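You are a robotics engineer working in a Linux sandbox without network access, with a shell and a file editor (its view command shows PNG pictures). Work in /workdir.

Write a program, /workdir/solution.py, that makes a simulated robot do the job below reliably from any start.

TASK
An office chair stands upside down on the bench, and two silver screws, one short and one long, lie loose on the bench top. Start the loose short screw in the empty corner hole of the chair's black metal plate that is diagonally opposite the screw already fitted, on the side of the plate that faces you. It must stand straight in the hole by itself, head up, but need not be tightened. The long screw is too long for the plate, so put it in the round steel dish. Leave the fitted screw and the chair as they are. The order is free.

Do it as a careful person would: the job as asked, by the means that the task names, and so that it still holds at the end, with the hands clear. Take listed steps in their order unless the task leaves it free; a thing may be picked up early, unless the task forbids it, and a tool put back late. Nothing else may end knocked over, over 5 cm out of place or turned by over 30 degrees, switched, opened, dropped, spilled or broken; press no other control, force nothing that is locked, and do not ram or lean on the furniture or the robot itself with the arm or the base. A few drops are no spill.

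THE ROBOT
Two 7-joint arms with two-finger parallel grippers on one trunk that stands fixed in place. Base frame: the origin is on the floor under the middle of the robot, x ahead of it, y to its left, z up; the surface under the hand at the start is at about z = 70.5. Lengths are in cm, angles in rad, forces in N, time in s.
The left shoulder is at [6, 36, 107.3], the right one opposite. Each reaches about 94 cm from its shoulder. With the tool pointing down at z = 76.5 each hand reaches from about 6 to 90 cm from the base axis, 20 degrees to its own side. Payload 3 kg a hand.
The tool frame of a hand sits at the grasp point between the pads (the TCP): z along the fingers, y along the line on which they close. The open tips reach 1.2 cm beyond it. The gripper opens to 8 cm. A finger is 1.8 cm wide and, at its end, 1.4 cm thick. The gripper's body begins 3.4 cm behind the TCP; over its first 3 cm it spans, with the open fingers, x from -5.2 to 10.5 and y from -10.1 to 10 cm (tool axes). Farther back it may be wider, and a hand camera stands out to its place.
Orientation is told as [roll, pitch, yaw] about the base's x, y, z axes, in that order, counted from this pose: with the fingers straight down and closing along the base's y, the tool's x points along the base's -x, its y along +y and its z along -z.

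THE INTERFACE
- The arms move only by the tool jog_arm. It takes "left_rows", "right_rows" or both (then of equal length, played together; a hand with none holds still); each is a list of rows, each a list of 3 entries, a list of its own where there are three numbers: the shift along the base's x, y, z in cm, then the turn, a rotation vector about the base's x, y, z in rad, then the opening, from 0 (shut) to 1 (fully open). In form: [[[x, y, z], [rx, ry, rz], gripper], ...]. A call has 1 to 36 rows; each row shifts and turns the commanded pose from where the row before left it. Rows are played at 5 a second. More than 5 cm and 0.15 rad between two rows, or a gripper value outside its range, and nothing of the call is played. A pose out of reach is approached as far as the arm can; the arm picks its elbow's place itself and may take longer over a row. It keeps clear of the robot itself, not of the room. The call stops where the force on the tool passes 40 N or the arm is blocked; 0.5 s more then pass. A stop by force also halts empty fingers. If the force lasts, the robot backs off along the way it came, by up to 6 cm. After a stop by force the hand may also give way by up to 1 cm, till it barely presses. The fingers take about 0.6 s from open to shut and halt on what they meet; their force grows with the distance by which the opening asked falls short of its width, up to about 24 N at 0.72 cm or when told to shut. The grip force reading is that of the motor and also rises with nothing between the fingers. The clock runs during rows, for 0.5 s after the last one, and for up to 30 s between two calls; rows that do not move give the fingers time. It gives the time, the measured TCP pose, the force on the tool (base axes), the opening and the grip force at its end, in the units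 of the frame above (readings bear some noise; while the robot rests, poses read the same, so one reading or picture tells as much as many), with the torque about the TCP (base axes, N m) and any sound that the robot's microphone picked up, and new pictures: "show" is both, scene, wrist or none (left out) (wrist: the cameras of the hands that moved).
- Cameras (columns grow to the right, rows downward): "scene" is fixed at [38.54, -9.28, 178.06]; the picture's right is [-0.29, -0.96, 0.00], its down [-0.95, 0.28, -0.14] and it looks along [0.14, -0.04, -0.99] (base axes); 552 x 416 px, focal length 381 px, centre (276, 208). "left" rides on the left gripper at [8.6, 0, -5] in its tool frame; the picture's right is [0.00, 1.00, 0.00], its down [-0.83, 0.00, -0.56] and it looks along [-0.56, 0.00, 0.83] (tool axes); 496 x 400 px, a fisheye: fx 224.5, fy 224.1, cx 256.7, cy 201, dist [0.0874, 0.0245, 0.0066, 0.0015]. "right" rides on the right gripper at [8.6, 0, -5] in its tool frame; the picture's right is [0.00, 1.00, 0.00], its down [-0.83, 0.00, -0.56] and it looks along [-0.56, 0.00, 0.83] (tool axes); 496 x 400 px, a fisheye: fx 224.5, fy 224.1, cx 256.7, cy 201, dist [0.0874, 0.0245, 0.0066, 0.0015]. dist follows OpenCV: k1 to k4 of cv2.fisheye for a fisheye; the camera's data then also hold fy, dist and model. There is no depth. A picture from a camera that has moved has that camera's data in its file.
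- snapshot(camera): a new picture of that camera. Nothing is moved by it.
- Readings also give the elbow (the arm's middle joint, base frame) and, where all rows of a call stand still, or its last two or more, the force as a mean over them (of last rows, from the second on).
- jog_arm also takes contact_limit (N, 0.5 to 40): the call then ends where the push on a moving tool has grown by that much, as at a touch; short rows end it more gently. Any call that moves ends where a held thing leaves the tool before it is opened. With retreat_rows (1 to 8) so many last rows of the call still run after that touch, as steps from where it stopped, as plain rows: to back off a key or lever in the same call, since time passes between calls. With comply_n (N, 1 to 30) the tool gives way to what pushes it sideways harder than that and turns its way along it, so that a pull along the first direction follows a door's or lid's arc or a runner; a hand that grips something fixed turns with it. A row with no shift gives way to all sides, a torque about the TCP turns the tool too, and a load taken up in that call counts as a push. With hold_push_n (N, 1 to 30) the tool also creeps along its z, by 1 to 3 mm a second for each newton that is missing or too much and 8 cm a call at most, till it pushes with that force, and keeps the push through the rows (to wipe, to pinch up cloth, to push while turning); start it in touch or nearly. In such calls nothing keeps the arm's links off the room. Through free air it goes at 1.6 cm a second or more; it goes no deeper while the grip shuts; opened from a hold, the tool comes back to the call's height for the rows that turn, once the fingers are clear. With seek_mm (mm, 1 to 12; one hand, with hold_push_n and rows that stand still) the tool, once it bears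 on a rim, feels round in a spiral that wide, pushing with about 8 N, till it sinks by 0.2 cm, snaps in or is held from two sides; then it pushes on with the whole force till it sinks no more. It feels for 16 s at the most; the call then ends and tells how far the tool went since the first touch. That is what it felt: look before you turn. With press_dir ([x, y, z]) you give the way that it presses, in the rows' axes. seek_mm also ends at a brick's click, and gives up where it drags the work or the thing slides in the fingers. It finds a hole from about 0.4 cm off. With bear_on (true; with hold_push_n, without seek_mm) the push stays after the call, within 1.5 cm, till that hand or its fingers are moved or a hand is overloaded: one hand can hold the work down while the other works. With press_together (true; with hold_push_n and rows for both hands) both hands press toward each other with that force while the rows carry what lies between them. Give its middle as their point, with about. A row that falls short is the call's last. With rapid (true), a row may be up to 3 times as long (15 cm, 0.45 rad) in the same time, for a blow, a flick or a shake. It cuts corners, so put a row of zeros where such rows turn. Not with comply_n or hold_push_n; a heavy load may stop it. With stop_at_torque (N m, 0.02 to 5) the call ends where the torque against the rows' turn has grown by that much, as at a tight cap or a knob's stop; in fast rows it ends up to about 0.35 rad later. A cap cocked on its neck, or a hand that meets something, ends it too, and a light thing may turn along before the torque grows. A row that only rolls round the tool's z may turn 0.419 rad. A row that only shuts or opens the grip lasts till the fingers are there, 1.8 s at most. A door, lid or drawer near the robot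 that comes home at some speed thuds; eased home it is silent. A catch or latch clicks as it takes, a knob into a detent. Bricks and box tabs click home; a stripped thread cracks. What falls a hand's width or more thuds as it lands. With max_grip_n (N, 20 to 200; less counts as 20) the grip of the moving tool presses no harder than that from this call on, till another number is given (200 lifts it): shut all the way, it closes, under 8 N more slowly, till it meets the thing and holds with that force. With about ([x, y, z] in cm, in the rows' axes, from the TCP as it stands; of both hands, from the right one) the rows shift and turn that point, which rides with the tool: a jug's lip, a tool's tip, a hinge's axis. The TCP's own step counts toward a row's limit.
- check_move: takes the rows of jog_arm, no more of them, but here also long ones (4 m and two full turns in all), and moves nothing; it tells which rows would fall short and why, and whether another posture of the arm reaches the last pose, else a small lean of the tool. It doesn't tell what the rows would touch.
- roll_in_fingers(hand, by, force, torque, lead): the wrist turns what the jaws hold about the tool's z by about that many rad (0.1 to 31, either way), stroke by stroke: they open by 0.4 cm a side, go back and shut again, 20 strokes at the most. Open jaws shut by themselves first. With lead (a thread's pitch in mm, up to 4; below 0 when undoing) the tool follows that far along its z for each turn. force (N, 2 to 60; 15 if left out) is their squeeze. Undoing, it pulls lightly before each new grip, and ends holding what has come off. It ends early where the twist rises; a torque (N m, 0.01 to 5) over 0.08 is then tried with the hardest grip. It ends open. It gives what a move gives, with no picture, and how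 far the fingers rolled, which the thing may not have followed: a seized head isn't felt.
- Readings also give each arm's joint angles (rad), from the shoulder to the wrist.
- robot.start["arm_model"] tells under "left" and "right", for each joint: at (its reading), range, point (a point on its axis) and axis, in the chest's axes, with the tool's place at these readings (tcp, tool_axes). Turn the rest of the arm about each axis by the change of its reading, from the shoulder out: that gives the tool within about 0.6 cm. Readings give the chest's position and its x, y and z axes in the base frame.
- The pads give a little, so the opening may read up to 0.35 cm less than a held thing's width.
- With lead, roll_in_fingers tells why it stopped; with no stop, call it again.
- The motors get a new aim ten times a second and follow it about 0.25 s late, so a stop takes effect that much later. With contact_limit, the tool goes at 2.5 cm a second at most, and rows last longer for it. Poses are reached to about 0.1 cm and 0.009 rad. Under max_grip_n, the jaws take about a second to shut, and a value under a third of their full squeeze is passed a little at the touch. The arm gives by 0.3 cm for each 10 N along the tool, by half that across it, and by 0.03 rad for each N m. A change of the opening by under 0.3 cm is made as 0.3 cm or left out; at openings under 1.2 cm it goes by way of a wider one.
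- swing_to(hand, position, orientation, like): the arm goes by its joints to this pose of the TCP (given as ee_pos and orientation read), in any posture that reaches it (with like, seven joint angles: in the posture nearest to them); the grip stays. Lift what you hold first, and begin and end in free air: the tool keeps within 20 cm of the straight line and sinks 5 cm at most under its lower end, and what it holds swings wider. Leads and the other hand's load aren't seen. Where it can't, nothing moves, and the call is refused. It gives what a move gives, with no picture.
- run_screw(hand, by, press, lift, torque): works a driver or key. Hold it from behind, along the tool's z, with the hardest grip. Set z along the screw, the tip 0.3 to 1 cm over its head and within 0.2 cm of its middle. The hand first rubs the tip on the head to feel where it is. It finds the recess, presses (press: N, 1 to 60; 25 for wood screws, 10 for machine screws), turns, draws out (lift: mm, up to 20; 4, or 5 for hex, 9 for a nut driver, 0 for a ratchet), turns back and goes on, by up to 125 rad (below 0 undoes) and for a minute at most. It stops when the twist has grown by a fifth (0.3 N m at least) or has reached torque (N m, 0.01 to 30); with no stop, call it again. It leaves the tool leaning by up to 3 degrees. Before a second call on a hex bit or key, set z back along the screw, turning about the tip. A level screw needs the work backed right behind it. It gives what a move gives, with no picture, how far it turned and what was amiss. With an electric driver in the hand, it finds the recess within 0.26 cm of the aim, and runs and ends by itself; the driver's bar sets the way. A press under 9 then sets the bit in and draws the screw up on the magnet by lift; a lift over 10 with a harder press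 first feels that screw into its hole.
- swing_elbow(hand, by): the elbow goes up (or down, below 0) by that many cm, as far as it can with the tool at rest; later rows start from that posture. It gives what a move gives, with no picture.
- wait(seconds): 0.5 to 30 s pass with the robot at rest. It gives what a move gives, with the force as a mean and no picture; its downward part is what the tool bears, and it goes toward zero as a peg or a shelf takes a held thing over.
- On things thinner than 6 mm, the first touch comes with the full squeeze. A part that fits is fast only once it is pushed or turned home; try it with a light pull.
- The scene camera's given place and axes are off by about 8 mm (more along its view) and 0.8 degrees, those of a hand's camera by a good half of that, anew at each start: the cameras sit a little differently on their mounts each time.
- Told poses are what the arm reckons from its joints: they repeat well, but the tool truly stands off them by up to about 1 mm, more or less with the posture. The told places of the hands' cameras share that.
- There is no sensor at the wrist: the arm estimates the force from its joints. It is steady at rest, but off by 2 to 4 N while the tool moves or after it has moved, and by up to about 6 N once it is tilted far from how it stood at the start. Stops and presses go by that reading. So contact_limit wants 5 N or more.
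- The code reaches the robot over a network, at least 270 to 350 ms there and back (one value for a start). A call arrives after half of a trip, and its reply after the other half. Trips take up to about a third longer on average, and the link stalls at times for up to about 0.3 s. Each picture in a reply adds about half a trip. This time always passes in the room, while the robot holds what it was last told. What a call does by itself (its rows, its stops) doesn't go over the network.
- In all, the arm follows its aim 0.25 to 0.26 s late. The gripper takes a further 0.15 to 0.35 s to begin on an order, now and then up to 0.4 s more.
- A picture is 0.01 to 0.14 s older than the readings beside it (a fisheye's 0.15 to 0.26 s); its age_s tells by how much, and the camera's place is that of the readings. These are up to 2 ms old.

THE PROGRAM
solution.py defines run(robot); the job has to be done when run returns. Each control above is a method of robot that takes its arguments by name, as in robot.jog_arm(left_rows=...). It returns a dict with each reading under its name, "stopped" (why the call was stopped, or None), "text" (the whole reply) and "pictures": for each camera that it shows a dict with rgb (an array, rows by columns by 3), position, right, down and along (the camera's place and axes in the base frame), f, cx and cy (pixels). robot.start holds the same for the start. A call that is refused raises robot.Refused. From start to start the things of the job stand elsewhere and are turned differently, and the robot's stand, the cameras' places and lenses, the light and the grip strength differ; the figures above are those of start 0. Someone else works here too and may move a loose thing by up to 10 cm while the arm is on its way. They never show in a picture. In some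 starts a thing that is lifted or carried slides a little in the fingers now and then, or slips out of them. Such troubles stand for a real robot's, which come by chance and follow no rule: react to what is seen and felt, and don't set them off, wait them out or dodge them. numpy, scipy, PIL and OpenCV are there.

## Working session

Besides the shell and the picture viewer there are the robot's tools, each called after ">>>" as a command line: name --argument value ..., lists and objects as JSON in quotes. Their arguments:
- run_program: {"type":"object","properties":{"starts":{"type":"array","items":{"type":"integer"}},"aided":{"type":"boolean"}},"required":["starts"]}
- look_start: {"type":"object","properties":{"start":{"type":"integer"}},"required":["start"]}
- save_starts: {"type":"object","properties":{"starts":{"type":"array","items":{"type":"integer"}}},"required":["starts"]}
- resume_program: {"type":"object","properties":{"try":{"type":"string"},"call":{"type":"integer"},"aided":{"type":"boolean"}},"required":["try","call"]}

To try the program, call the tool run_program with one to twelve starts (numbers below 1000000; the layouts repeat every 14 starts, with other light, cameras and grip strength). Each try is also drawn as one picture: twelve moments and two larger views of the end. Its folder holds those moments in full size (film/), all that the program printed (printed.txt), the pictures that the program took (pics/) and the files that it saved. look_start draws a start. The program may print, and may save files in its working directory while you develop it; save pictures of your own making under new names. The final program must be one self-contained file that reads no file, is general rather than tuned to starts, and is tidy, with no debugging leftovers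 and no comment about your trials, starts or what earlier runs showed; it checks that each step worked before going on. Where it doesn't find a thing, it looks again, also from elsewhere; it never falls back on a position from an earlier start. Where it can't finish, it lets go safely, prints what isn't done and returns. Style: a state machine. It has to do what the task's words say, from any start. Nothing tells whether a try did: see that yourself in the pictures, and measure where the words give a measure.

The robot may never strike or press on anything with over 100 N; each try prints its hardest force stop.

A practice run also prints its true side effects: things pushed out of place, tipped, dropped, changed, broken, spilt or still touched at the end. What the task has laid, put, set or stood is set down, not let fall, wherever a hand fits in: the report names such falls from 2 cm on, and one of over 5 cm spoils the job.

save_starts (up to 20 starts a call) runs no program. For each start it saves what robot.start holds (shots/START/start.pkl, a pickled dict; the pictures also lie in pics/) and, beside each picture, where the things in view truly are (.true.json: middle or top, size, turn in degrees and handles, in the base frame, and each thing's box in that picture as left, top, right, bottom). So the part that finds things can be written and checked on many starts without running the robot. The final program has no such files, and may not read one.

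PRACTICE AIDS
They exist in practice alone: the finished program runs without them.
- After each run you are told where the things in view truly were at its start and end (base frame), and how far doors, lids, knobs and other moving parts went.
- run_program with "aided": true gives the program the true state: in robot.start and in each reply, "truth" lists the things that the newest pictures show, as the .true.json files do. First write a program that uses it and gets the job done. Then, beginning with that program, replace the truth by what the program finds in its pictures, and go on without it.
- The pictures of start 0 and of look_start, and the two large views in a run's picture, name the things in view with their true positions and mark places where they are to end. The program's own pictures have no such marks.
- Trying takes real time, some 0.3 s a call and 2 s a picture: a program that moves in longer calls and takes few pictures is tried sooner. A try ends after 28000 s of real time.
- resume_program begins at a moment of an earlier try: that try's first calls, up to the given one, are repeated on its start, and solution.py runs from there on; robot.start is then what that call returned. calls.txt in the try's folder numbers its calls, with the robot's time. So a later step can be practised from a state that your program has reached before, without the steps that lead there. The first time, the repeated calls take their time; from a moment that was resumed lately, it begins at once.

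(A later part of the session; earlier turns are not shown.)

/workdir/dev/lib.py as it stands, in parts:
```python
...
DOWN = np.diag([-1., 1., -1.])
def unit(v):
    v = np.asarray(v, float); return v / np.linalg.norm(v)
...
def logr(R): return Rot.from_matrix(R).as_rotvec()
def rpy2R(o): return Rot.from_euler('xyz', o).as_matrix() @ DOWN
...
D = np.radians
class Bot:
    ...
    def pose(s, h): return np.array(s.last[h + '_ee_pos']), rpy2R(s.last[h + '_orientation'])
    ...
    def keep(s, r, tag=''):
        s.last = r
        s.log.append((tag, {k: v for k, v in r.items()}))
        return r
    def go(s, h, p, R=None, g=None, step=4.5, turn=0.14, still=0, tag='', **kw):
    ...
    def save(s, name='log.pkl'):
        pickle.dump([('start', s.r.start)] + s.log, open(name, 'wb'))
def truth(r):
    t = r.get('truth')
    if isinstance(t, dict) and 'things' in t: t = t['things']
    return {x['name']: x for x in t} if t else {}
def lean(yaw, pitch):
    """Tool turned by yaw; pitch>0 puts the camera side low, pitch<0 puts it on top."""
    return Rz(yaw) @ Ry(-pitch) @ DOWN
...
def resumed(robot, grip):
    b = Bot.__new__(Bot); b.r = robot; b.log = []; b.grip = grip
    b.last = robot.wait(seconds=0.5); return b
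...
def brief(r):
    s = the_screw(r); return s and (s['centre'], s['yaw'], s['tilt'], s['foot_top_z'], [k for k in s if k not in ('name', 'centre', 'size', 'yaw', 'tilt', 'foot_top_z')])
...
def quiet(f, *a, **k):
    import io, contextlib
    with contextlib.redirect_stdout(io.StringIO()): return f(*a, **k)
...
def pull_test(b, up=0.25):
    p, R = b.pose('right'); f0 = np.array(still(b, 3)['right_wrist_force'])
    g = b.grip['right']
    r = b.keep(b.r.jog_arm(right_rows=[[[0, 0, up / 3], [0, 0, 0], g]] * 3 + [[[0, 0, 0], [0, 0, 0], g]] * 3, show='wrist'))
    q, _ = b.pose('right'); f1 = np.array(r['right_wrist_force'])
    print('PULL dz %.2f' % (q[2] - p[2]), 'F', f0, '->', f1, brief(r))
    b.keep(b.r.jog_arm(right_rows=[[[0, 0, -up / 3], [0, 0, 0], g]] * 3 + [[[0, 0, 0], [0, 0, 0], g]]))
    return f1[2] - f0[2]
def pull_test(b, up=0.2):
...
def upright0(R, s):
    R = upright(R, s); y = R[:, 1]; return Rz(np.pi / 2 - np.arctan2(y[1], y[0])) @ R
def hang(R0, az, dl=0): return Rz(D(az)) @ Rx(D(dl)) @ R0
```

View /workdir/pics/m.png

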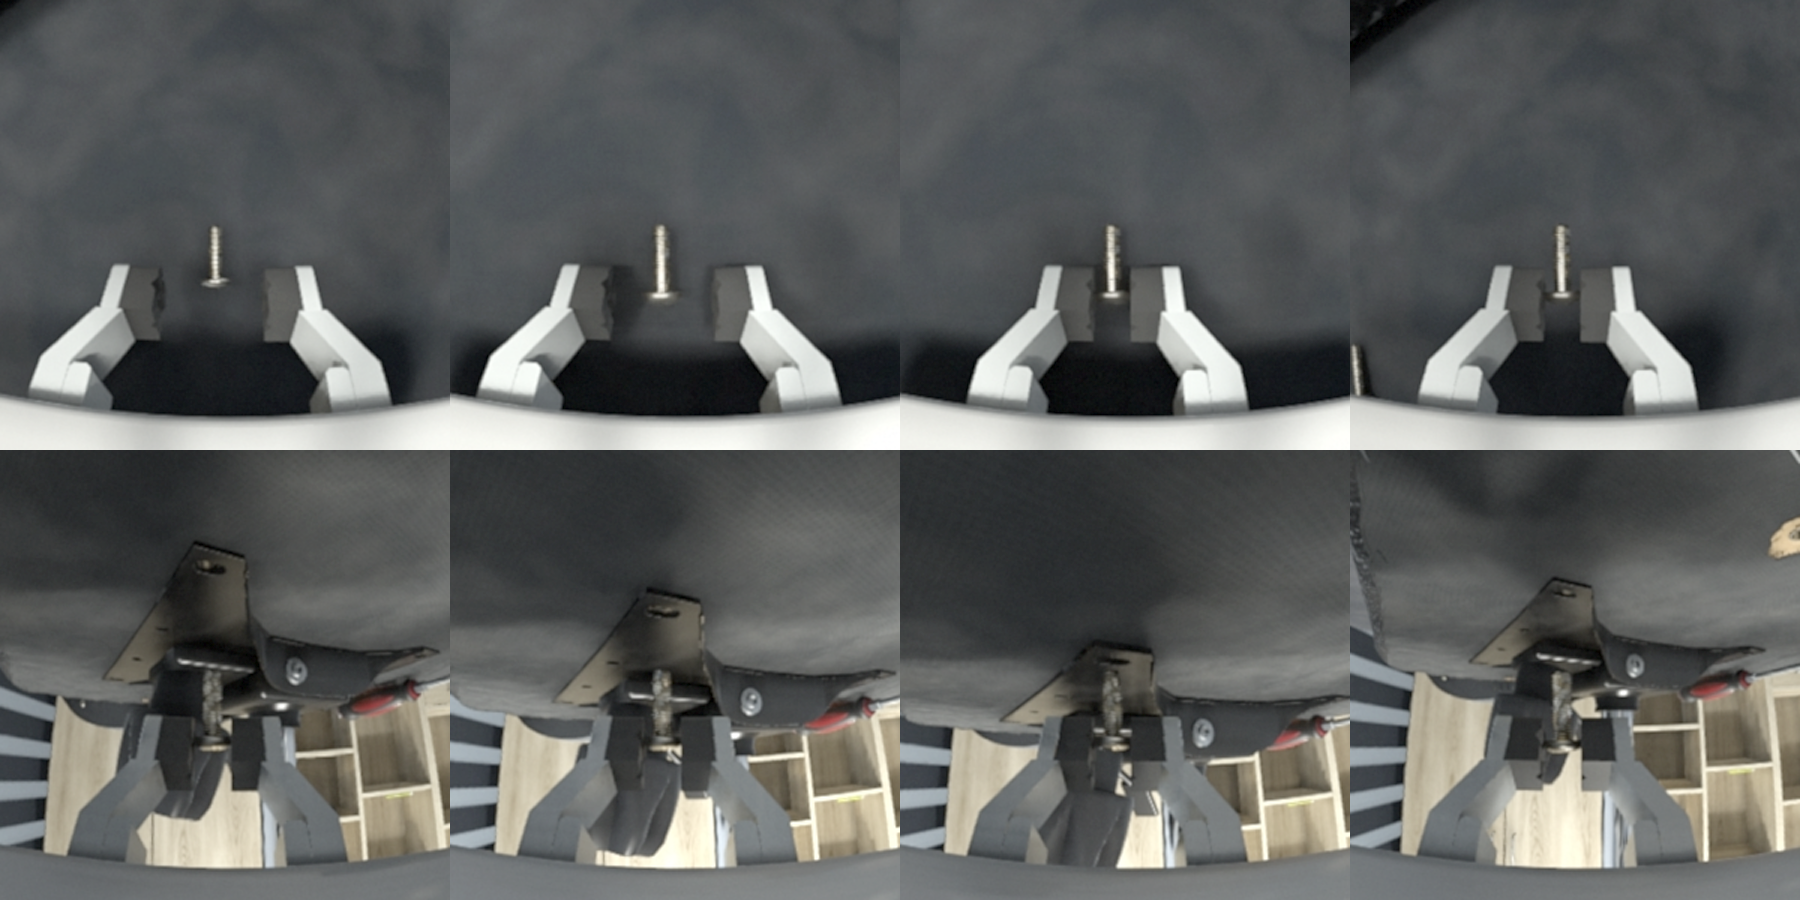

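```bash
cd /workdir; cat >> dev/lib.py <<'EOF'
SH = np.array([6., -36, 107.29])
def stretch(p, R):
    v = SH - (p - 20.7 * R[:, 2]); a = v @ R[:, 2]; return np.hypot(a, np.linalg.norm(v - a * R[:, 2]) - 8.8)
def need_roll(head, g, R0, az, lim=71.4):
    a0 = np.degrees(np.arctan2(head[1] - SH[1], head[0] - SH[0])); sg = 1 if az < a0 else -1
    for d in np.arange(0, 16, 0.25):
        R = hang(R0, az, sg * d)
        if stretch(head - R @ g, R) < lim: break
    return sg * d
def arc_rows(R, poses, grip):
    rows = []
    for Q in poses: rows.append([[0, 0, 0], list(logr(Q @ R.T)), grip]); R = Q
    return rows
def arc(b, head, g, R0, a1, a2, step=7, lim=71.4, **kw):
    n = max(1, int(np.ceil(abs(a2 - a1) / step))); A = np.linspace(a1, a2, n + 1)
    P = [hang(R0, a, need_roll(head, g, R0, a, lim)) for a in A]
    rows = arc_rows(P[0], P[1:], 0) + [[[0, 0, 0], [0, 0, 0], 0]]
    p, R = b.pose('right')
    r = b.keep(b.r.jog_arm(right_rows=rows, about=list(R @ g), show='wrist', **kw))
    p, R = b.pose('right')
    print('ARC %.0f dl %.1f' % (a2, need_roll(head, g, R0, a2, lim)), 'head err', np.round(p + R @ g - head, 2), 'rerr', np.round(np.degrees(logr(R @ P[-1].T)), 1), 'F', r['right_wrist_force'], 'q', np.round(r['right_joint angles'], 2), brief(r), r['stopped'] or '')
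    return r
EOF
cat > dev/exp17.py <<'EOF'
def run(robot):
    b = resumed(robot, {'left': 1, 'right': 0})
    H = np.array([85.53, 1.11, 78.0]); c = np.array([0.295, -0.048, 1.797]); s = unit([0.514, -0.029, 0.857])
    try:
        R0 = upright0(lean(0, D(31)), s); tip = c + 1.3 * s; g = c - 0.95 * s; R = hang(R0, 40)
        for off in ([0, 0], [.07, 0], [-.07, 0], [0, .07], [0, -.07], [.07, .07], [-.07, .07], [.07, -.07], [-.07, -.07]):
            q = H + [off[0], off[1], 0.5] - R @ tip
            quiet(b.go, 'right', q + [0, 0, 0.6], R, still=1); quiet(settle, b, 'right', q + [0, 0, 0.45], R)
            r = quiet(b.go, 'right', q - [0, 0, 0.45], R, still=2, step=0.1, contact_limit=5, show='wrist')
            t, Q = b.pose('right'); e = t + Q @ tip - H; print('PECK', off, 'tip', e, brief(r))
            if e[2] < 0.25: break
        head = H + [0, 0, 2.25]
        quiet(settle, b, 'right', head + [0, 0, 0.1] - R @ g, R)
        for a1, a2 in ((40, 60), (60, 68), (68, 73)): arc(b, head, g, R0, a1, a2)
        kw = dict(hold_push_n=4, press_dir=[0, 0, -1])
        A = [73, 72.9, 66, 55, 40, 25, 10, -5, -16, -24]
        for a1, a2 in zip(A, A[1:]): arc(b, head, g, R0, a1, a2, **kw)
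        pull_test(b)
    finally:
        b.save()
EOF
cat dev/lib.py dev/exp17.py > solution.py
```

```text
(no output)
```

>>> resume_program --try "runs/029_start0" --call 24 --aided true

```text
start 0: the program ran to its end; ended at 102 s after 37 calls; force stops 0; side effects: screw short is still touched; picture: runs/030_start0/film.png
truly, at the start (base frame, cm): short screw middle [53.9, 3.6, 71.0], turned -90.0 degrees; near right plate hole top [85.5, 1.1, 78.0], turned -90.0 degrees; long screw middle [53.5, 17.6, 71.0], turned -90.0 degrees; screw dish middle [36.5, -28.1, 71.8], turned 105.0 degrees; castor middle [63.0, 8.6, 116.7], turned -90.0 degrees; castor socket middle [85.7, -16.7, 113.5], turned to 0.0 degrees (shut 0.0, open 360.0); gas lift middle [92.9, 12.5, 106.1], slid to -0.0 (shut -10.0, open 0.0); stubby screwdriver middle [57.7, -35.9, 72.1], turned 87.0 degrees; five-star base middle [92.9, 12.5, 112.1], turned to -0.0 degrees (shut 0.0, open 360.0); tilt housing middle [93.1, 11.8, 84.0], turned to -0.0 degrees (shut 0.0, open 12.0); red screwdriver middle [88.8, 29.0, 80.0], turned -175.0 degrees; tilt mechanism middle [92.8, 13.1, 80.3], turned -78.0 degrees; tension knob middle [94.5, 5.2, 85.2], turned to 360.0 degrees (shut 0.0, open 1440.0); chair seat middle [94.4, 14.2, 74.5], turned -90.0 degrees; lint roller middle [68.5, -62.1, 73.1], turned -86.0 degrees
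truly, at the end (base frame, cm): short screw middle [85.5, 1.1, 79.3], turned 140.0 degrees; near right plate hole top [85.5, 1.1, 78.0], turned -90.0 degrees; long screw middle [53.5, 17.6, 71.0], turned -90.0 degrees; screw dish middle [36.5, -28.1, 71.8], turned 105.0 degrees; tension knob middle [94.5, 5.2, 85.2], turned to 360.0 degrees (shut 0.0, open 1440.0); tilt housing middle [93.1, 11.8, 84.0], turned to -0.0 degrees (shut 0.0, open 12.0); tilt mechanism middle [92.8, 13.1, 80.3], turned -78.0 degrees; chair seat middle [94.4, 14.2, 74.5], turned -90.0 degrees; height lever middle [101.9, 16.9, 84.5], turned to -0.0 degrees (shut 0.0, open 12.0); gas lift middle [92.9, 12.5, 106.1], slid to -0.01 (shut -10.0, open 0.0); red screwdriver middle [88.8, 29.0, 80.0], turned -175.0 degrees; five-star base middle [92.9, 12.5, 112.0], turned to -0.0 degrees (shut 0.0, open 360.0); castor socket middle [85.7, -16.7, 113.5], turned to -0.0 degrees (shut 0.0, open 360.0); castor middle [63.0, 8.6, 116.7], turned -90.0 degrees
truly, parts that move: castor socket turns from 0 (shut) to 360 (open) degrees: 0 at the start, 0 to 0 on the way, -0 at the end; gas lift slides from -100 (shut) to 0 (open) mm: -0 at the start, -0.1 to -0 on the way, -0.1 at the end; five-star base turns from 0 (shut) to 360 (open) degrees: -0 at the start, -0 to -0 on the way, -0 at the end; tilt housing turns from 0 (shut) to 12 (open) degrees: -0 at the start, -0 to -0 on the way, -0 at the end; tension knob turns from 0 (shut) to 1440 (open) degrees: 360 at the start, 360 to 360 on the way, 360 at the end; height lever turns from 0 (shut) to 12 (open) degrees: -0 at the start, -0 to -0 on the way, -0 at the end
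.008 0.799] ([85.6, 1.1, 80.1], -158.0, 0, [78.8, 81.4], [])
PECK [0.07, 0] tip [0.127 0.064 0.802] ([85.7, 1.1, 80.1], -158.0, 0, [78.8, 81.4], [])
PECK [-0.07, 0] tip [-0.116 -0.003 -0.014] ([85.4, 1.1, 79.3], -158.0, 1, [78.0, 80.6], [])
ARC 60 dl -3.5 head err [-0.04  0.07  0.05] rerr [0.5 0.3 0.6] F [-4.2, -0.8, -1.1] q [ 0.27  1.37  0.3   0.7   0.1   0.67 -0.86] ([85.5, 1.1, 79.4], -137.0, 4, [78.0, 80.7], []) 
ARC 68 dl -8.0 head err [-0.06  0.1   0.05] rerr [0.3 0.5 0.5] F [-1.9, 0.4, -0.1] q [ 0.26  1.38  0.33  0.69  0.08  0.68 -1.02] ([85.5, 1.1, 79.3], -130.0, 5, [78.0, 80.7], []) 
ARC 73 dl -10.5 head err [-0.05 -0.    0.04] rerr [0.4 0.6 0.3] F [-3.6, -1.5, -0.3] q [ 0.24  1.38  0.36  0.7   0.06  0.67 -1.12] ([85.5, 1.1, 79.3], -126.0, 2, [78.0, 80.7], []) 
ARC 73 dl -10.5 head err [ 0.03 -0.03 -0.03] rerr [0.4 0.3 0.4] F [-3.3, -2.0, 4.2] q [ 0.25  1.38  0.36  0.69  0.06  0.67 -1.12] ([85.5, 1.1, 79.3], -126.0, 2, [78.0, 80.6], []) 
ARC 66 dl -6.8 head err [ 0.02 -0.02 -0.08] rerr [0.4 0.1 0.4] F [-4.6, -2.3, 2.8] q [ 0.26  1.38  0.32  0.7   0.08  0.66 -0.98] ([85.5, 1.1, 79.3], -131.0, 3, [78.0, 80.6], []) 
ARC 55 dl -0.5 head err [-0.03  0.06 -0.17] rerr [ 0.4 -0.   0.5] F [-10.8, -2.6, 4.5] q [ 0.28  1.37  0.29  0.7   0.12  0.66 -0.76] ([85.5, 1.1, 79.3], -140.0, 4, [77.9, 80.6], []) 
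ARC 40 dl -0.0 head err [-0.05  0.11 -0.18] rerr [ 0.6 -0.1  0.4] F [-4.5, -0.4, 3.5] q [ 0.34  1.29  0.17  0.87  0.12  0.49 -0.45] ([85.5, 1.1, 79.3], -154.0, 6, [77.9, 80.6], []) 
ARC 25 dl 0.0 head err [-0.05  0.13 -0.2 ] rerr [ 0.6 -0.3  0.7] F [-5.5, -0.8, 3.3] q [ 0.45  1.26 -0.02  0.92  0.12  0.42 -0.09] ([85.5, 1.2, 79.3], -169.0, 6, [77.9, 80.6], []) 
ARC 10 dl 0.0 head err [-0.06  0.17 -0.23] rerr [ 0.5 -0.4  0.5] F [-4.5, -2.3, 3.9] q [ 0.57  1.28 -0.23  0.9   0.12  0.44  0.3 ] ([85.5, 1.2, 79.3], 176.0, 7, [77.9, 80.6], []) 
ARC -5 dl 0.0 head err [-0.01  0.18 -0.22] rerr [ 0.4 -0.5  0.6] F [-3.7, -0.4, 4.4] q [ 0.65  1.35 -0.4   0.79  0.11  0.57  0.66] ([85.5, 1.2, 79.3], 160.0, 7, [77.9, 80.7], []) 
ARC -16 dl 3.8 head err [-0.04  0.19 -0.24] rerr [ 0.4 -0.2  0.4] F [-3.1, 0.1, 1.9] q [ 0.67  1.39 -0.46  0.72  0.13  0.64  0.9 ] ([85.5, 1.2, 79.3], 150.0, 7, [77.9, 80.7], []) 
ARC -24 dl 8.0 head err [-0.04  0.21 -0.31] rerr [ 0.4 -0.5  0.3] F [-2.6, 0.0, 3.2] q [ 0.69  1.4  -0.5   0.72  0.14  0.63  1.07] ([85.5, 1.2, 79.3], 141.0, 7, [77.9, 80.7], []) 
PULL [(0.0, 0.2), (0.07, -1.7), (0.27, -2.1)] ([85.5, 1.1, 79.5], 140.0, 5, [78.2, 80.9], [])
```

```bash
cd /workdir; cat >> dev/lib.py <<'EOF'
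def arc2(b, head, g, R0, a2, gain=0.8, lim=71.4, show='wrist', **kw):
    p, R = b.pose('right'); Q = hang(R0, a2, need_roll(head, g, R0, a2, lim))
    w = logr(Q @ R.T); n = max(1, int(np.ceil(np.linalg.norm(w) / 0.13))); d = (head - p - R @ g) * gain
    if 'hold_push_n' in kw: d[2] = 0
    rows = [[list(d / n), list(w / n), 0]] * n + [[[0, 0, 0], [0, 0, 0], 0]]
    r = b.keep(b.r.jog_arm(right_rows=rows, about=list(R @ g), show=show, **kw))
    p, R = b.pose('right')
    print('ARC %.0f dl %.1f' % (a2, need_roll(head, g, R0, a2, lim)), 'err', np.round(p + R @ g - head, 2), np.round(np.degrees(logr(R @ Q.T)), 1), 'F', r['right_wrist_force'], 'q4', r['right_joint angles'][3], brief(r)[:4] if show != 'none' and brief(r) else '', r['stopped'] or '')
    return r
EOF
grep -n "jog" runs/030_start0/calls.txt | sed -n '24,50p' | tr '\n' ';'
cat > dev/exp17.py <<'EOF'
def run(robot):
    b = resumed(robot, {'left': 1, 'right': 0})
    H = np.array([85.47, 1.09, 78.0]); c = np.array([0.295, -0.048, 1.797]); s = unit([0.514, -0.029, 0.857])
    try:
        R0 = upright0(lean(0, D(31)), s); tip = c + 1.3 * s; g = c - 0.95 * s; R = hang(R0, 40)
        for off in ([0, 0], [-.07, 0], [0, .07], [0, -.07], [.07, .07], [-.07, .07], [.07, -.07], [-.07, -.07]):
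            q = H + [off[0], off[1], 0.5] - R @ tip
            quiet(b.go, 'right', q + [0, 0, 0.6], R, still=1); quiet(settle, b, 'right', q + [0, 0, 0.45], R)
            r = quiet(b.go, 'right', q - [0, 0, 0.4], R, still=2, step=0.1, contact_limit=5, show='wrist')
            t, Q = b.pose('right'); e = t + Q @ tip - H; print('PECK', off, 'tip', e, brief(r))
            if e[2] < 0.25: break
        head = H + [0, 0, 2.3]
        for a in (55, 65, 73, 73): arc2(b, head, g, R0, a)
        kw = dict(hold_push_n=3, press_dir=[0, 0, -1])
        for a in [73, 68, 60, 50, 40, 30, 20, 10, 0, -9, -17, -24]: arc2(b, head, g, R0, a, **kw)
        pull_test(b)
    finally:
        b.save()
EOF
cat dev/lib.py dev/exp17.py > solution.py
```

```text
26:26 48.1 s jog_arm;27:27 49.4 s jog_arm;28:28 50.6 s jog_arm;29:29 51.9 s jog_arm;30:30 53.1 s jog_arm;31:31 55.5 s jog_arm;32:32 56.9 s jog_arm;33:33 58.1 s jog_arm;34:34 60.5 s jog_arm;35:35 61.8 s jog_arm;36:36 63.1 s jog_arm;37:37 64.5 s jog_arm;38:38 65.7 s jog_arm;39:39 66.9 s jog_arm;40:40 70.2 s jog_arm;41:41 71.5 s jog_arm;42:42 72.8 s jog_arm;43:43 74.0 s jog_arm;44:44 75.2 s jog_arm;45:45 76.8 s jog_arm;46:46 78.4 s jog_arm;47:47 79.8 s jog_arm;48:48 81.1 s jog_arm;49:49 82.5 s jog_arm;50:50 84.1 s jog_arm;51:51 85.8 s jog_arm;52:52 87.6 s jog_arm;
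```

>>> resume_program --try "runs/029_start0" --call 24 --aided true

```text
start 0: the program ran to its end; ended at 101 s after 36 calls; force stops 0; side effects: screw short is still touched; picture: runs/031_start0/film.png
truly, at the start (base frame, cm): short screw middle [53.9, 3.6, 71.0], turned -90.0 degrees; near right plate hole top [85.5, 1.1, 78.0], turned -90.0 degrees; long screw middle [53.5, 17.6, 71.0], turned -90.0 degrees; screw dish middle [36.5, -28.1, 71.8], turned 105.0 degrees; castor middle [63.0, 8.6, 116.7], turned -90.0 degrees; castor socket middle [85.7, -16.7, 113.5], turned to 0.0 degrees (shut 0.0, open 360.0); gas lift middle [92.9, 12.5, 106.1], slid to -0.0 (shut -10.0, open 0.0); stubby screwdriver middle [57.7, -35.9, 72.1], turned 87.0 degrees; five-star base middle [92.9, 12.5, 112.1], turned to -0.0 degrees (shut 0.0, open 360.0); tilt housing middle [93.1, 11.8, 84.0], turned to -0.0 degrees (shut 0.0, open 12.0); red screwdriver middle [88.8, 29.0, 80.0], turned -175.0 degrees; tilt mechanism middle [92.8, 13.1, 80.3], turned -78.0 degrees; tension knob middle [94.5, 5.2, 85.2], turned to 360.0 degrees (shut 0.0, open 1440.0); chair seat middle [94.4, 14.2, 74.5], turned -90.0 degrees; lint roller middle [68.5, -62.1, 73.1], turned -86.0 degrees
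truly, at the end (base frame, cm): short screw middle [85.5, 1.1, 79.3], turned 143.0 degrees; near right plate hole top [85.5, 1.1, 78.0], turned -90.0 degrees; long screw middle [53.5, 17.6, 71.0], turned -90.0 degrees; tension knob middle [94.5, 5.2, 85.2], turned to 360.0 degrees (shut 0.0, open 1440.0); tilt housing middle [93.1, 11.8, 84.0], turned to -0.0 degrees (shut 0.0, open 12.0); tilt mechanism middle [92.8, 13.1, 80.3], turned -78.0 degrees; chair seat middle [94.4, 14.2, 74.5], turned -90.0 degrees; height lever middle [101.9, 16.9, 84.5], turned to -0.0 degrees (shut 0.0, open 12.0); gas lift middle [92.9, 12.5, 106.1], slid to -0.01 (shut -10.0, open 0.0); red screwdriver middle [88.8, 29.0, 80.0], turned -175.0 degrees; five-star base middle [92.9, 12.5, 112.0], turned to -0.0 degrees (shut 0.0, open 360.0); castor socket middle [85.7, -16.7, 113.5], turned to 0.0 degrees (shut 0.0, open 360.0); castor middle [63.0, 8.6, 116.7], turned -90.0 degrees
truly, parts that move: castor socket turns from 0 (shut) to 360 (open) degrees: 0 at the start, 0 to 0 on the way, 0 at the end; gas lift slides from -100 (shut) to 0 (open) mm: -0 at the start, -0.1 to -0 on the way, -0.1 at the end; five-star base turns from 0 (shut) to 360 (open) degrees: -0 at the start, -0 to -0 on the way, -0 at the end; tilt housing turns from 0 (shut) to 12 (open) degrees: -0 at the start, -0 to -0 on the way, -0 at the end; tension knob turns from 0 (shut) to 1440 (open) degrees: 360 at the start, 360 to 360 on the way, 360 at the end; height lever turns from 0 (shut) to 12 (open) degrees: -0 at the start, -0 to -0 on the way, -0 at the end
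PECK [0, 0] tip [ 0.083 -0.002  0.516] ([85.6, 1.1, 79.8], -158.0, 0, [78.5, 81.1], [])
PECK [-0.07, 0] tip [-0.065  0.013  0.486] ([85.4, 1.1, 79.8], -158.0, 2, [78.5, 81.1], [])
PECK [0, 0.07] tip [-0.011  0.05   0.119] ([85.5, 1.1, 79.4], -158.0, 2, [78.1, 80.8], [])
ARC 55 dl -0.0 err [ 0.08  0.06 -0.01] [-0.   0.2 -0.1] F [-0.2, -1.0, 0.1] q4 0.691 ([85.5, 1.1, 79.3], -143.0, 3, [78.0, 80.7]) 
ARC 65 dl -5.8 err [-0.07  0.08 -0.04] [0.2 0.1 0.1] F [-2.2, -0.7, -0.3] q4 0.714 ([85.4, 1.1, 79.3], -133.0, 5, [78.0, 80.7]) 
ARC 73 dl -10.0 err [-0.   -0.06  0.02] [-0.2  0.1  0.2] F [-3.2, -0.9, 0.5] q4 0.7 ([85.5, 1.0, 79.3], -125.0, 2, [78.0, 80.6]) 
ARC 73 dl -10.0 err [0.02 0.02 0.01] [-0.2  0.   0.2] F [0.1, -1.6, -0.8] q4 0.703 ([85.5, 1.1, 79.3], -125.0, 2, [78.0, 80.6]) 
ARC 73 dl -10.0 err [ 0.07 -0.02 -0.04] [ 0.4 -0.2 -0.4] F [-2.1, -1.2, 2.6] q4 0.721 ([85.5, 1.0, 79.3], -126.0, 1, [78.0, 80.6]) 
ARC 68 dl -7.5 err [ 0.08 -0.03 -0.06] [ 0.  -0.3  0.1] F [-1.3, -3.0, 3.6] q4 0.714 ([85.5, 1.0, 79.3], -130.0, 1, [78.0, 80.6]) 
ARC 60 dl -3.0 err [ 0.06 -0.1  -0.1 ] [-0.   0.1  0. ] F [0.4, -4.6, 2.4] q4 0.703 ([85.5, 1.0, 79.3], -136.0, 1, [78.0, 80.6]) 
ARC 50 dl -0.0 err [ 0.03 -0.05 -0.13] [ 0.  -0.1 -0. ] F [2.2, -4.3, 2.0] q4 0.791 ([85.5, 1.0, 79.3], -144.0, 0, [78.0, 80.6]) 
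ARC 40 dl -0.0 err [-0.02 -0.   -0.15] [-0.3  0.  -0.2] F [1.6, -3.7, 1.2] q4 0.878 ([85.5, 1.1, 79.3], -154.0, 2, [78.0, 80.6]) 
ARC 30 dl -0.0 err [-0.02  0.07 -0.19] [ 0.2 -0.1  0.2] F [1.3, -3.4, 4.0] q4 0.915 ([85.5, 1.1, 79.3], -165.0, 4, [77.9, 80.6]) 
ARC 20 dl 0.0 err [-0.08  0.07 -0.2 ] [ 0.1 -0.   0.2] F [-0.9, -2.7, 4.6] q4 0.927 ([85.5, 1.1, 79.3], -173.0, 4, [77.9, 80.6]) 
ARC 10 dl 0.0 err [-0.07  0.07 -0.21] [0.2 0.1 0.1] F [1.2, -1.0, 2.5] q4 0.901 ([85.5, 1.1, 79.3], 178.0, 4, [77.9, 80.6]) 
ARC 0 dl 0.0 err [-0.03  0.08 -0.22] [-0.   0.2 -0.1] F [-0.4, 0.1, 2.5] q4 0.826 ([85.5, 1.1, 79.3], 166.0, 4, [77.9, 80.6]) 
ARC -9 dl 0.0 err [ 0.02  0.01 -0.22] [-0.2 -0.1  0. ] F [-4.2, -0.8, 4.1] q4 0.723 ([85.5, 1.1, 79.3], 157.0, 2, [77.9, 80.6]) 
ARC -17 dl 3.8 err [-0.03 -0.08 -0.23] [-0.1  0.1  0. ] F [-2.5, -2.7, 5.0] q4 0.702 ([85.5, 1.0, 79.3], 150.0, 1, [78.0, 80.6]) 
ARC -24 dl 7.5 err [-0.02 -0.16 -0.25] [ 0.1 -0.1 -0.3] F [-1.4, -3.0, 3.0] q4 0.723 ([85.5, 1.0, 79.3], 143.0, 3, [77.9, 80.6]) 
PULL [(0.09, -0.9), (0.34, -0.6)] ([85.5, 1.1, 79.6], 143.0, 4, [78.2, 80.9], [])
```

```bash
cd /workdir; cat runs/031_start0/calls.txt | sed -n '25,46p' | tr '\n' ';'
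cat > dev/exp17.py <<'EOF'
def run(robot):
    b = resumed(robot, {'left': 1, 'right': 0})
    H = np.array([85.47, 1.04, 78.0]); c = np.array([0.295, -0.048, 1.797]); s = unit([0.514, -0.029, 0.857])
    try:
        R0 = upright0(lean(0, D(31)), s); tip = c + 1.3 * s; g = c - 0.95 * s; R = hang(R0, 40)
        for off in ([0, 0.05], [0, 0], [0, .1], [-.07, 0.05], [.07, .07], [-.07, .07], [.07, -.07], [-.07, -.07]):
            q = H + [off[0], off[1], 0.5] - R @ tip
            quiet(b.go, 'right', q + [0, 0, 0.6], R, still=1); quiet(settle, b, 'right', q + [0, 0, 0.45], R)
            r = quiet(b.go, 'right', q - [0, 0, 0.4], R, still=2, step=0.1, contact_limit=5, show='wrist')
            t, Q = b.pose('right'); e = t + Q @ tip - H; print('PECK', off, 'tip', e, brief(r))
            if e[2] < 0.25: break
        head = H + [0, 0, 2.3]
        R0 = lean(0, D(36))
        for a in (40, 55, 65, 73, 78, 78): arc2(b, head, g, R0, a, lim=71.5)
        kw = dict(hold_push_n=3, press_dir=[0, 0, -1])
        for a in [78, 70, 60, 50, 40, 30, 20, 10, 0, -9, -18, -26]: arc2(b, head, g, R0, a, lim=71.5, gain=0.6, **kw)
        pull_test(b)
    finally:
        b.save()
EOF
cat dev/lib.py dev/exp17.py > solution.py
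```

```text
25 46.9 s wait;26 48.1 s jog_arm;27 49.3 s jog_arm;28 52.0 s jog_arm;29 53.4 s jog_arm;30 54.5 s jog_arm;31 55.8 s jog_arm;32 57.0 s jog_arm;33 58.2 s jog_arm;34 61.0 s jog_arm;35 62.3 s jog_arm;36 63.6 s jog_arm;37 64.8 s jog_arm;38 66.0 s jog_arm;39 67.2 s jog_arm;40 70.3 s jog_arm;41 72.0 s jog_arm;42 73.6 s jog_arm;43 75.2 s jog_arm;44 76.6 s jog_arm;45 78.0 s jog_arm;46 79.3 s jog_arm;
```

>>> resume_program --try "runs/029_start0" --call 24 --aided true

```text
start 0: the program ran to its end; ended at 86 s after 26 calls; force stops 0; side effects: screw short is still touched; picture: runs/032_start0/film.png
truly, at the start (base frame, cm): short screw middle [53.9, 3.6, 71.0], turned -90.0 degrees; near right plate hole top [85.5, 1.1, 78.0], turned -90.0 degrees; long screw middle [53.5, 17.6, 71.0], turned -90.0 degrees; screw dish middle [36.5, -28.1, 71.8], turned 105.0 degrees; castor middle [63.0, 8.6, 116.7], turned -90.0 degrees; castor socket middle [85.7, -16.7, 113.5], turned to 0.0 degrees (shut 0.0, open 360.0); gas lift middle [92.9, 12.5, 106.1], slid to -0.0 (shut -10.0, open 0.0); stubby screwdriver middle [57.7, -35.9, 72.1], turned 87.0 degrees; five-star base middle [92.9, 12.5, 112.1], turned to -0.0 degrees (shut 0.0, open 360.0); tilt housing middle [93.1, 11.8, 84.0], turned to -0.0 degrees (shut 0.0, open 12.0); red screwdriver middle [88.8, 29.0, 80.0], turned -175.0 degrees; tilt mechanism middle [92.8, 13.1, 80.3], turned -78.0 degrees; tension knob middle [94.5, 5.2, 85.2], turned to 360.0 degrees (shut 0.0, open 1440.0); chair seat middle [94.4, 14.2, 74.5], turned -90.0 degrees; lint roller middle [68.5, -62.1, 73.1], turned -86.0 degrees
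truly, at the end (base frame, cm): short screw middle [85.5, 1.1, 79.3], turned 137.0 degrees; near right plate hole top [85.5, 1.1, 78.0], turned -90.0 degrees; long screw middle [53.5, 17.6, 71.0], turned -90.0 degrees; screw dish middle [36.5, -28.1, 71.8], turned 105.0 degrees; tension knob middle [94.5, 5.2, 85.2], turned to 360.0 degrees (shut 0.0, open 1440.0); tilt housing middle [93.1, 11.8, 84.0], turned to -0.0 degrees (shut 0.0, open 12.0); tilt mechanism middle [92.8, 13.1, 80.3], turned -78.0 degrees; chair seat middle [94.4, 14.2, 74.5], turned -90.0 degrees; height lever middle [101.9, 16.9, 84.5], turned to -0.0 degrees (shut 0.0, open 12.0); gas lift middle [92.9, 12.5, 106.1], slid to -0.01 (shut -10.0, open 0.0); red screwdriver middle [88.8, 29.0, 80.0], turned -175.0 degrees; five-star base middle [92.9, 12.5, 112.0], turned to -0.0 degrees (shut 0.0, open 360.0); castor socket middle [85.7, -16.7, 113.5], turned to -0.0 degrees (shut 0.0, open 360.0); castor middle [63.0, 8.6, 116.7], turned -90.0 degrees
truly, parts that move: castor socket turns from 0 (shut) to 360 (open) degrees: 0 at the start, 0 to 0 on the way, -0 at the end; gas lift slides from -100 (shut) to 0 (open) mm: -0 at the start, -0.1 to -0 on the way, -0.1 at the end; five-star base turns from 0 (shut) to 360 (open) degrees: -0 at the start, -0 to -0 on the way, -0 at the end; tilt housing turns from 0 (shut) to 12 (open) degrees: -0 at the start, -0 to -0 on the way, -0 at the end; tension knob turns from 0 (shut) to 1440 (open) degrees: 360 at the start, 360 to 360 on the way, 360 at the end; height lever turns from 0 (shut) to 12 (open) degrees: -0 at the start, -0 to -0 on the way, -0 at the end
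.05] tip [0.033 0.068 0.106] ([85.5, 1.1, 79.4], -158.0, 0, [78.1, 80.7], [])
ARC 40 dl -0.0 err [-0.06 -0.   -0.04] [ 0.3 -0.  -0.2] F [0.3, -2.3, -0.5] q4 0.995 ([85.5, 1.0, 79.3], -158.0, 3, [78.0, 80.6]) 
ARC 55 dl -0.0 err [ 0.07 -0.    0.02] [-0.1  0.1  0.2] F [-0.7, -1.4, -0.1] q4 0.871 ([85.5, 1.0, 79.3], -143.0, 1, [78.0, 80.6]) 
ARC 65 dl -0.0 err [-0.01 -0.01  0.01] [ 0.1 -0.  -0.2] F [1.3, -1.5, -0.7] q4 0.735 ([85.4, 1.0, 79.3], -133.0, 1, [78.0, 80.6]) 
ARC 73 dl -4.8 err [-0.03  0.04 -0.03] [0.2 0.4 0.2] F [-2.4, -1.3, 0.6] q4 0.668 ([85.5, 1.0, 79.3], -125.0, 3, [77.9, 80.6]) 
ARC 78 dl -8.2 err [-0.08  0.04  0.  ] [ 0.2  0.  -0.1] F [-3.4, -2.0, -0.2] q4 0.71 ([85.4, 1.0, 79.3], -120.0, 4, [78.0, 80.6]) 
ARC 78 dl -8.2 err [ 0.03  0.01 -0.02] [-0.4 -0.1 -0.1] F [-3.6, -1.0, 0.7] q4 0.684 ([85.5, 1.0, 79.3], -121.0, 1, [78.0, 80.6]) 
ARC 78 dl -8.2 err [ 0.07 -0.03 -0.06] [ 0.2 -0.3 -0.1] F [-0.5, -0.7, 1.3] q4 0.693 ([85.5, 1.0, 79.3], -121.0, 1, [78.0, 80.6]) 
ARC 70 dl -2.8 err [ 0.07 -0.03 -0.11] [-0.   0.   0.1] F [4.2, -1.8, 0.8] q4 0.667 ([85.5, 1.0, 79.3], -128.0, 1, [78.0, 80.6]) 
ARC 60 dl -0.0 err [ 0.04 -0.05 -0.13] [-0.1  0.3  0. ] F [-0.5, -1.8, 3.9] q4 0.803 ([85.5, 1.0, 79.3], -138.0, 1, [78.0, 80.6]) 
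ARC 50 dl -0.0 err [ 0.   -0.04 -0.15] [ 0.  -0.3 -0.3] F [0.9, -2.4, 2.6] q4 0.934 ([85.5, 1.0, 79.3], -148.0, 1, [78.0, 80.6]) 
ARC 40 dl -0.0 err [ 0.01 -0.05 -0.18] [ 0.1 -0.1  0.2] F [2.3, -2.9, 1.6] q4 0.986 ([85.5, 1.0, 79.3], -158.0, 1, [78.0, 80.6]) 
ARC 30 dl -0.0 err [ 0.03 -0.01 -0.17] [ 0.1  0.2 -0. ] F [-1.6, -4.4, 3.4] q4 1.002 ([85.5, 1.0, 79.3], -168.0, 0, [78.0, 80.6]) 
ARC 20 dl 0.0 err [ 0.01 -0.01 -0.18] [-0.3 -0.2  0.3] F [0.0, -4.2, 3.2] q4 1.009 ([85.5, 1.0, 79.3], -178.0, 1, [78.0, 80.6]) 
ARC 10 dl 0.0 err [ 0.   -0.04 -0.2 ] [ 0.   0.3 -0.2] F [2.0, -3.0, 1.9] q4 0.976 ([85.5, 1.0, 79.3], 172.0, 0, [78.0, 80.6]) 
ARC 0 dl 0.0 err [-0.02  0.02 -0.21] [ 0.  -0.1  0.1] F [0.6, -3.9, 3.8] q4 0.923 ([85.5, 1.1, 79.3], 162.0, 2, [77.9, 80.6]) 
ARC -9 dl 0.0 err [-0.03  0.08 -0.22] [-0.1 -0.3  0.3] F [-0.2, -3.3, 4.8] q4 0.833 ([85.5, 1.1, 79.3], 154.0, 3, [77.9, 80.6]) 
ARC -18 dl 1.5 err [-0.03  0.03 -0.22] [ 0.   0.3 -0.2] F [-1.0, -2.9, 2.4] q4 0.672 ([85.4, 1.1, 79.3], 146.0, 0, [78.0, 80.6]) 
ARC -26 dl 7.0 err [-0.02  0.01 -0.24] [-0.   0.2 -0.3] F [-3.2, -2.2, 2.0] q4 0.661 ([85.5, 1.1, 79.3], 138.0, 1, [78.0, 80.6]) 
PULL [(0.01, -3.5), (0.02, -6.4)] ([85.5, 1.1, 79.3], 137.0, 1, [78.0, 80.6], [])
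```

```bash
cd /workdir; python3 - <<'EOF'
import sys; sys.path.insert(0,'dev')
from lib import *
for run in ('029_start0','013_start2','006_start0'):
    L=pickle.load(open(f'runs/{run}/log.pkl','rb')); print(run)
    for tag,r in L[1:16]:
        if r.get('pictures') and r.get('truth'):
            R=rpy2R(r['right_orientation']); print('  ',tag,r['time'],r['right_ee_pos'],'lean',round(np.degrees(np.arccos(-R[2,2])),1),r['right_width'],brief(r))
for i in range(14):
    s=pickle.load(open(f'shots/{i}/start.pkl','rb'))
    print(i,s['right_ee_pos'],s['left_ee_pos'],s['chest position'],s['pictures']['scene']['position'],np.round(s['pictures']['scene']['along'],2),s['pictures']['scene']['f'],s['pictures']['right']['f'],s['pictures']['right']['cx'],s['pictures']['right']['cy'])
EOF
```

```text
029_start0
   R 9.8 [52.73, 4.28, 75.01] lean 44.8 3.2 ([53.9, 3.6, 71.0], -90.0, 81, [70.0, 72.0], [])
    12.2 [52.73, 4.27, 72.04] lean 45.2 3.2 ([53.9, 3.6, 71.0], -90.0, 81, [70.0, 72.0], [])
    15.1 [52.72, 4.28, 72.06] lean 45.2 1.16 ([53.9, 3.6, 71.0], -89.0, 81, [70.0, 72.0], [])
   lift 17.5 [52.7, 4.3, 78.04] lean 45.1 1.16 ([53.9, 3.7, 77.0], -89.0, 81, [76.0, 78.0], [])
   R 24.7 [81.47, -1.89, 86.34] lean 35.9 1.16 ([82.1, -1.4, 84.8], -157.0, 2, [83.4, 86.1], [])
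   vernier 26.3 [81.41, -2.18, 86.27] lean 42.9 1.16 ([82.1, -1.4, 84.8], -159.0, 13, [83.3, 86.2], [])
   vernier 27.8 [81.75, -1.8, 86.59] lean 38.3 1.16 ([82.2, -1.1, 85.0], -158.0, 11, [83.6, 86.4], [])
   vernier 29.1 [81.77, -1.68, 86.2] lean 31.9 1.16 ([82.2, -1.1, 84.5], -158.0, 6, [83.1, 85.9], [])
   vernier 30.5 [81.17, -1.82, 86.34] lean 26.0 1.16 ([81.5, -1.5, 84.6], -158.0, 6, [83.2, 85.9], [])
013_start2
006_start0
   around 15.7 [52.88, 4.2, 72.09] lean 30.3 3.2 ([53.9, 3.6, 71.0], -90.0, 81, [70.0, 72.0], [])
   shut 18.6 [52.88, 4.19, 72.08] lean 30.3 1.16 ([53.9, 3.6, 71.0], -90.0, 81, [70.0, 72.0], [])
   lifted 21.1 [52.93, 4.12, 76.12] lean 30.0 1.16 ([53.9, 3.6, 75.0], -88.0, 81, [74.0, 76.0], [])
0 [57.91, -33.44, 107.41] [60.25, 23.05, 101.95] [-0.0, -0.0, 107.29] [ 38.54  -9.28 178.06] [ 0.14 -0.04 -0.99] 381.2 224.5 256.7 201.0
1 [64.39, -22.38, 107.52] [51.25, 16.09, 101.42] [0.0, -0.02, 107.31] [ 11.27 -17.22 169.84] [ 0.4   0.21 -0.89] 394.7 224.5 256.7 201.0
2 [54.29, -38.86, 109.87] [47.53, 9.63, 102.3] [-0.0, 0.0, 107.31] [ 29.92 -23.69 173.26] [ 0.16  0.21 -0.97] 459.3 224.5 256.7 201.0
3 [57.62, -24.49, 99.73] [52.23, 20.36, 101.39] [0.01, 0.01, 107.28] [ 66.49 -34.13 170.66] [-0.18  0.32 -0.93] 418.2 224.5 256.7 201.0
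4 [53.9, -34.97, 101.07] [40.6, 6.42, 108.86] [-0.01, -0.0, 107.31] [ 54.78  10.34 172.54] [-0.01 -0.27 -0.96] 440.8 224.5 256.7 201.0
5 [62.68, -19.45, 104.32] [58.6, 29.5, 105.09] [0.01, 0.0, 107.3] [ 24.27   8.65 173.65] [ 0.21 -0.2  -0.96] 379.4 224.5 256.7 201.0
6 [52.9, -22.63, 108.15] [45.8, 23.87, 104.48] [-0.02, 0.01, 107.3] [ 26.21   5.2  175.98] [ 0.21 -0.17 -0.96] 439.0 224.5 256.7 201.0
7 [46.25, -30.93, 104.21] [58.42, 10.77, 102.28] [-0.02, 0.0, 107.3] [ 47.77 -13.63 170.3 ] [ 0.07  0.12 -0.99] 452.3 224.5 256.7 201.0
8 [53.47, -27.04, 101.98] [51.32, 15.3, 100.8] [-0.01, -0.01, 107.29] [ 16.92 -23.15 170.41] [ 0.28  0.24 -0.93] 379.0 224.5 256.7 201.0
9 [49.11, -19.59, 103.15] [60.8, 25.55, 102.4] [-0.01, 0.01, 107.31] [ 34.36  -5.65 172.13] [ 0.14  0.11 -0.98] 378.5 224.5 256.7 201.0
10 [46.65, -28.34, 100.82] [53.2, 22.8, 109.88] [0.01, 0.01, 107.29] [ 54.23   6.61 174.92] [-0.08 -0.24 -0.97] 495.3 224.5 256.7 201.0
11 [61.61, -22.09, 99.12] [46.46, 22.8, 99.48] [0.01, -0.02, 107.3] [ 77.63 -23.85 167.36] [-0.17  0.29 -0.94] 408.3 224.5 256.7 201.0
12 [49.34, -25.01, 100.22] [52.12, 20.53, 103.6] [-0.0, -0.01, 107.3] [ 25.28  -1.12 165.1 ] [ 0.37 -0.03 -0.93] 375.0 224.5 256.7 201.0
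13 [56.24, -13.75, 109.13] [45.94, 29.33, 104.46] [0.0, 0.0, 107.3] [ 25.9   10.91 173.04] [ 0.21 -0.17 -0.96] 433.9 224.5 256.7 201.0
```

```bash
cd /workdir; cat > dev/exp18.py <<'EOF'
def both(b, pl, Rl, pr, Rr, g=None, tag='', **kw):
    n = max(len(b.rows('left', pl, Rl)), len(b.rows('right', pr, Rr)))
    L = b.rows('left', pl, Rl, n=n, g=g); R = b.rows('right', pr, Rr, n=n, g=g)
    z = lambda h: [[[0, 0, 0], [0, 0, 0], b.grip[h]]] * 2
    return b.keep(b.r.jog_arm(left_rows=L + z('left'), right_rows=R + z('right'), **kw), tag)
def run(robot):
    b = Bot(robot); T = truth(robot.start)
    import io, contextlib
    out = io.StringIO()
    try:
      with contextlib.redirect_stdout(out):
        pl, pr = np.array([36., 30, 90]), np.array([36., -20, 90])
        r = both(b, pl, lean(0, D(-15)), pr, lean(0, D(-15)), 1, 'cal', show='both'); T.update(truth(r))
        for g in (0.55, 0.17):
            b.grip = {'left': g, 'right': g}; rows = [[[0, 0, 0], [0, 0, 0], g]] * 4
            b.keep(robot.jog_arm(left_rows=rows, right_rows=rows, show='wrist'), 'cal')
        both(b, np.array([30., 45, 95]), DOWN, np.array([38., 5, 88]), lean(0, D(-15)), 1, 'survey', show='wrist')
        r = b.go('right', [52, -16, 94], lean(D(30), D(15)), still=2, show='wrist', tag='chair'); T.update(truth(r))
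        H = np.array(T['near right plate hole']['top'])
        b.go('right', H + [-16, -9, 12], lean(D(30), D(10)), still=2, show='wrist', tag='chair2', contact_limit=15)
        b.go('right', H + [-4, -2, 9], lean(D(28), D(22)), still=2, show='wrist', tag='B0', contact_limit=15)
        b.go('right', H + [-0.5, -0.5, 7], lean(D(45), D(30)), still=2, show='wrist', tag='B1', contact_limit=15)
        b.go('right', H + [-0.7, 0, 7], lean(D(5), D(30)), still=2, show='wrist', tag='B2', contact_limit=15)
        b.go('right', H + [-22, -12, 10], lean(D(30), D(0)), tag='back')
        b.go('right', H + [-22, -12, 9], lean(D(120), D(0)), tag='turn')
        b.go('right', H + [-20, -8, 9], lean(D(175), D(-30)), tag='turn')
        b.go('right', H + [-8, -1, 8], lean(D(180), D(-40)), still=2, show='wrist', tag='T0', contact_limit=15)
        b.go('right', H + [-3, 0, 3.5], lean(D(180), D(-45)), still=2, show='wrist', tag='T1', contact_limit=15)
        b.go('right', H + [-1, 0, 3.2], lean(D(175), D(-48)), still=2, show='wrist', tag='T2', contact_limit=15)
        b.go('right', H + [-20, -8, 9], lean(D(175), D(-30)), tag='back')
        S = np.array(T['short screw']['centre']) if T['short screw']['centre'][0] < 70 else H + [-31.6, 2.5, -7]
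        b.go('right', S + [-1, 0, 8], lean(D(149), D(-30)), still=2, show='wrist', tag='S0', g=0.4)
        b.go('right', S + [-1.2, 0.7, 3], lean(D(149), D(-45)), still=2, show='wrist', tag='S1', g=0.4)
    finally:
        b.save(); open('out.txt', 'w').write(out.getvalue())
EOF
cat dev/lib.py dev/exp18.py > solution.py
```

```text
(no output)
```

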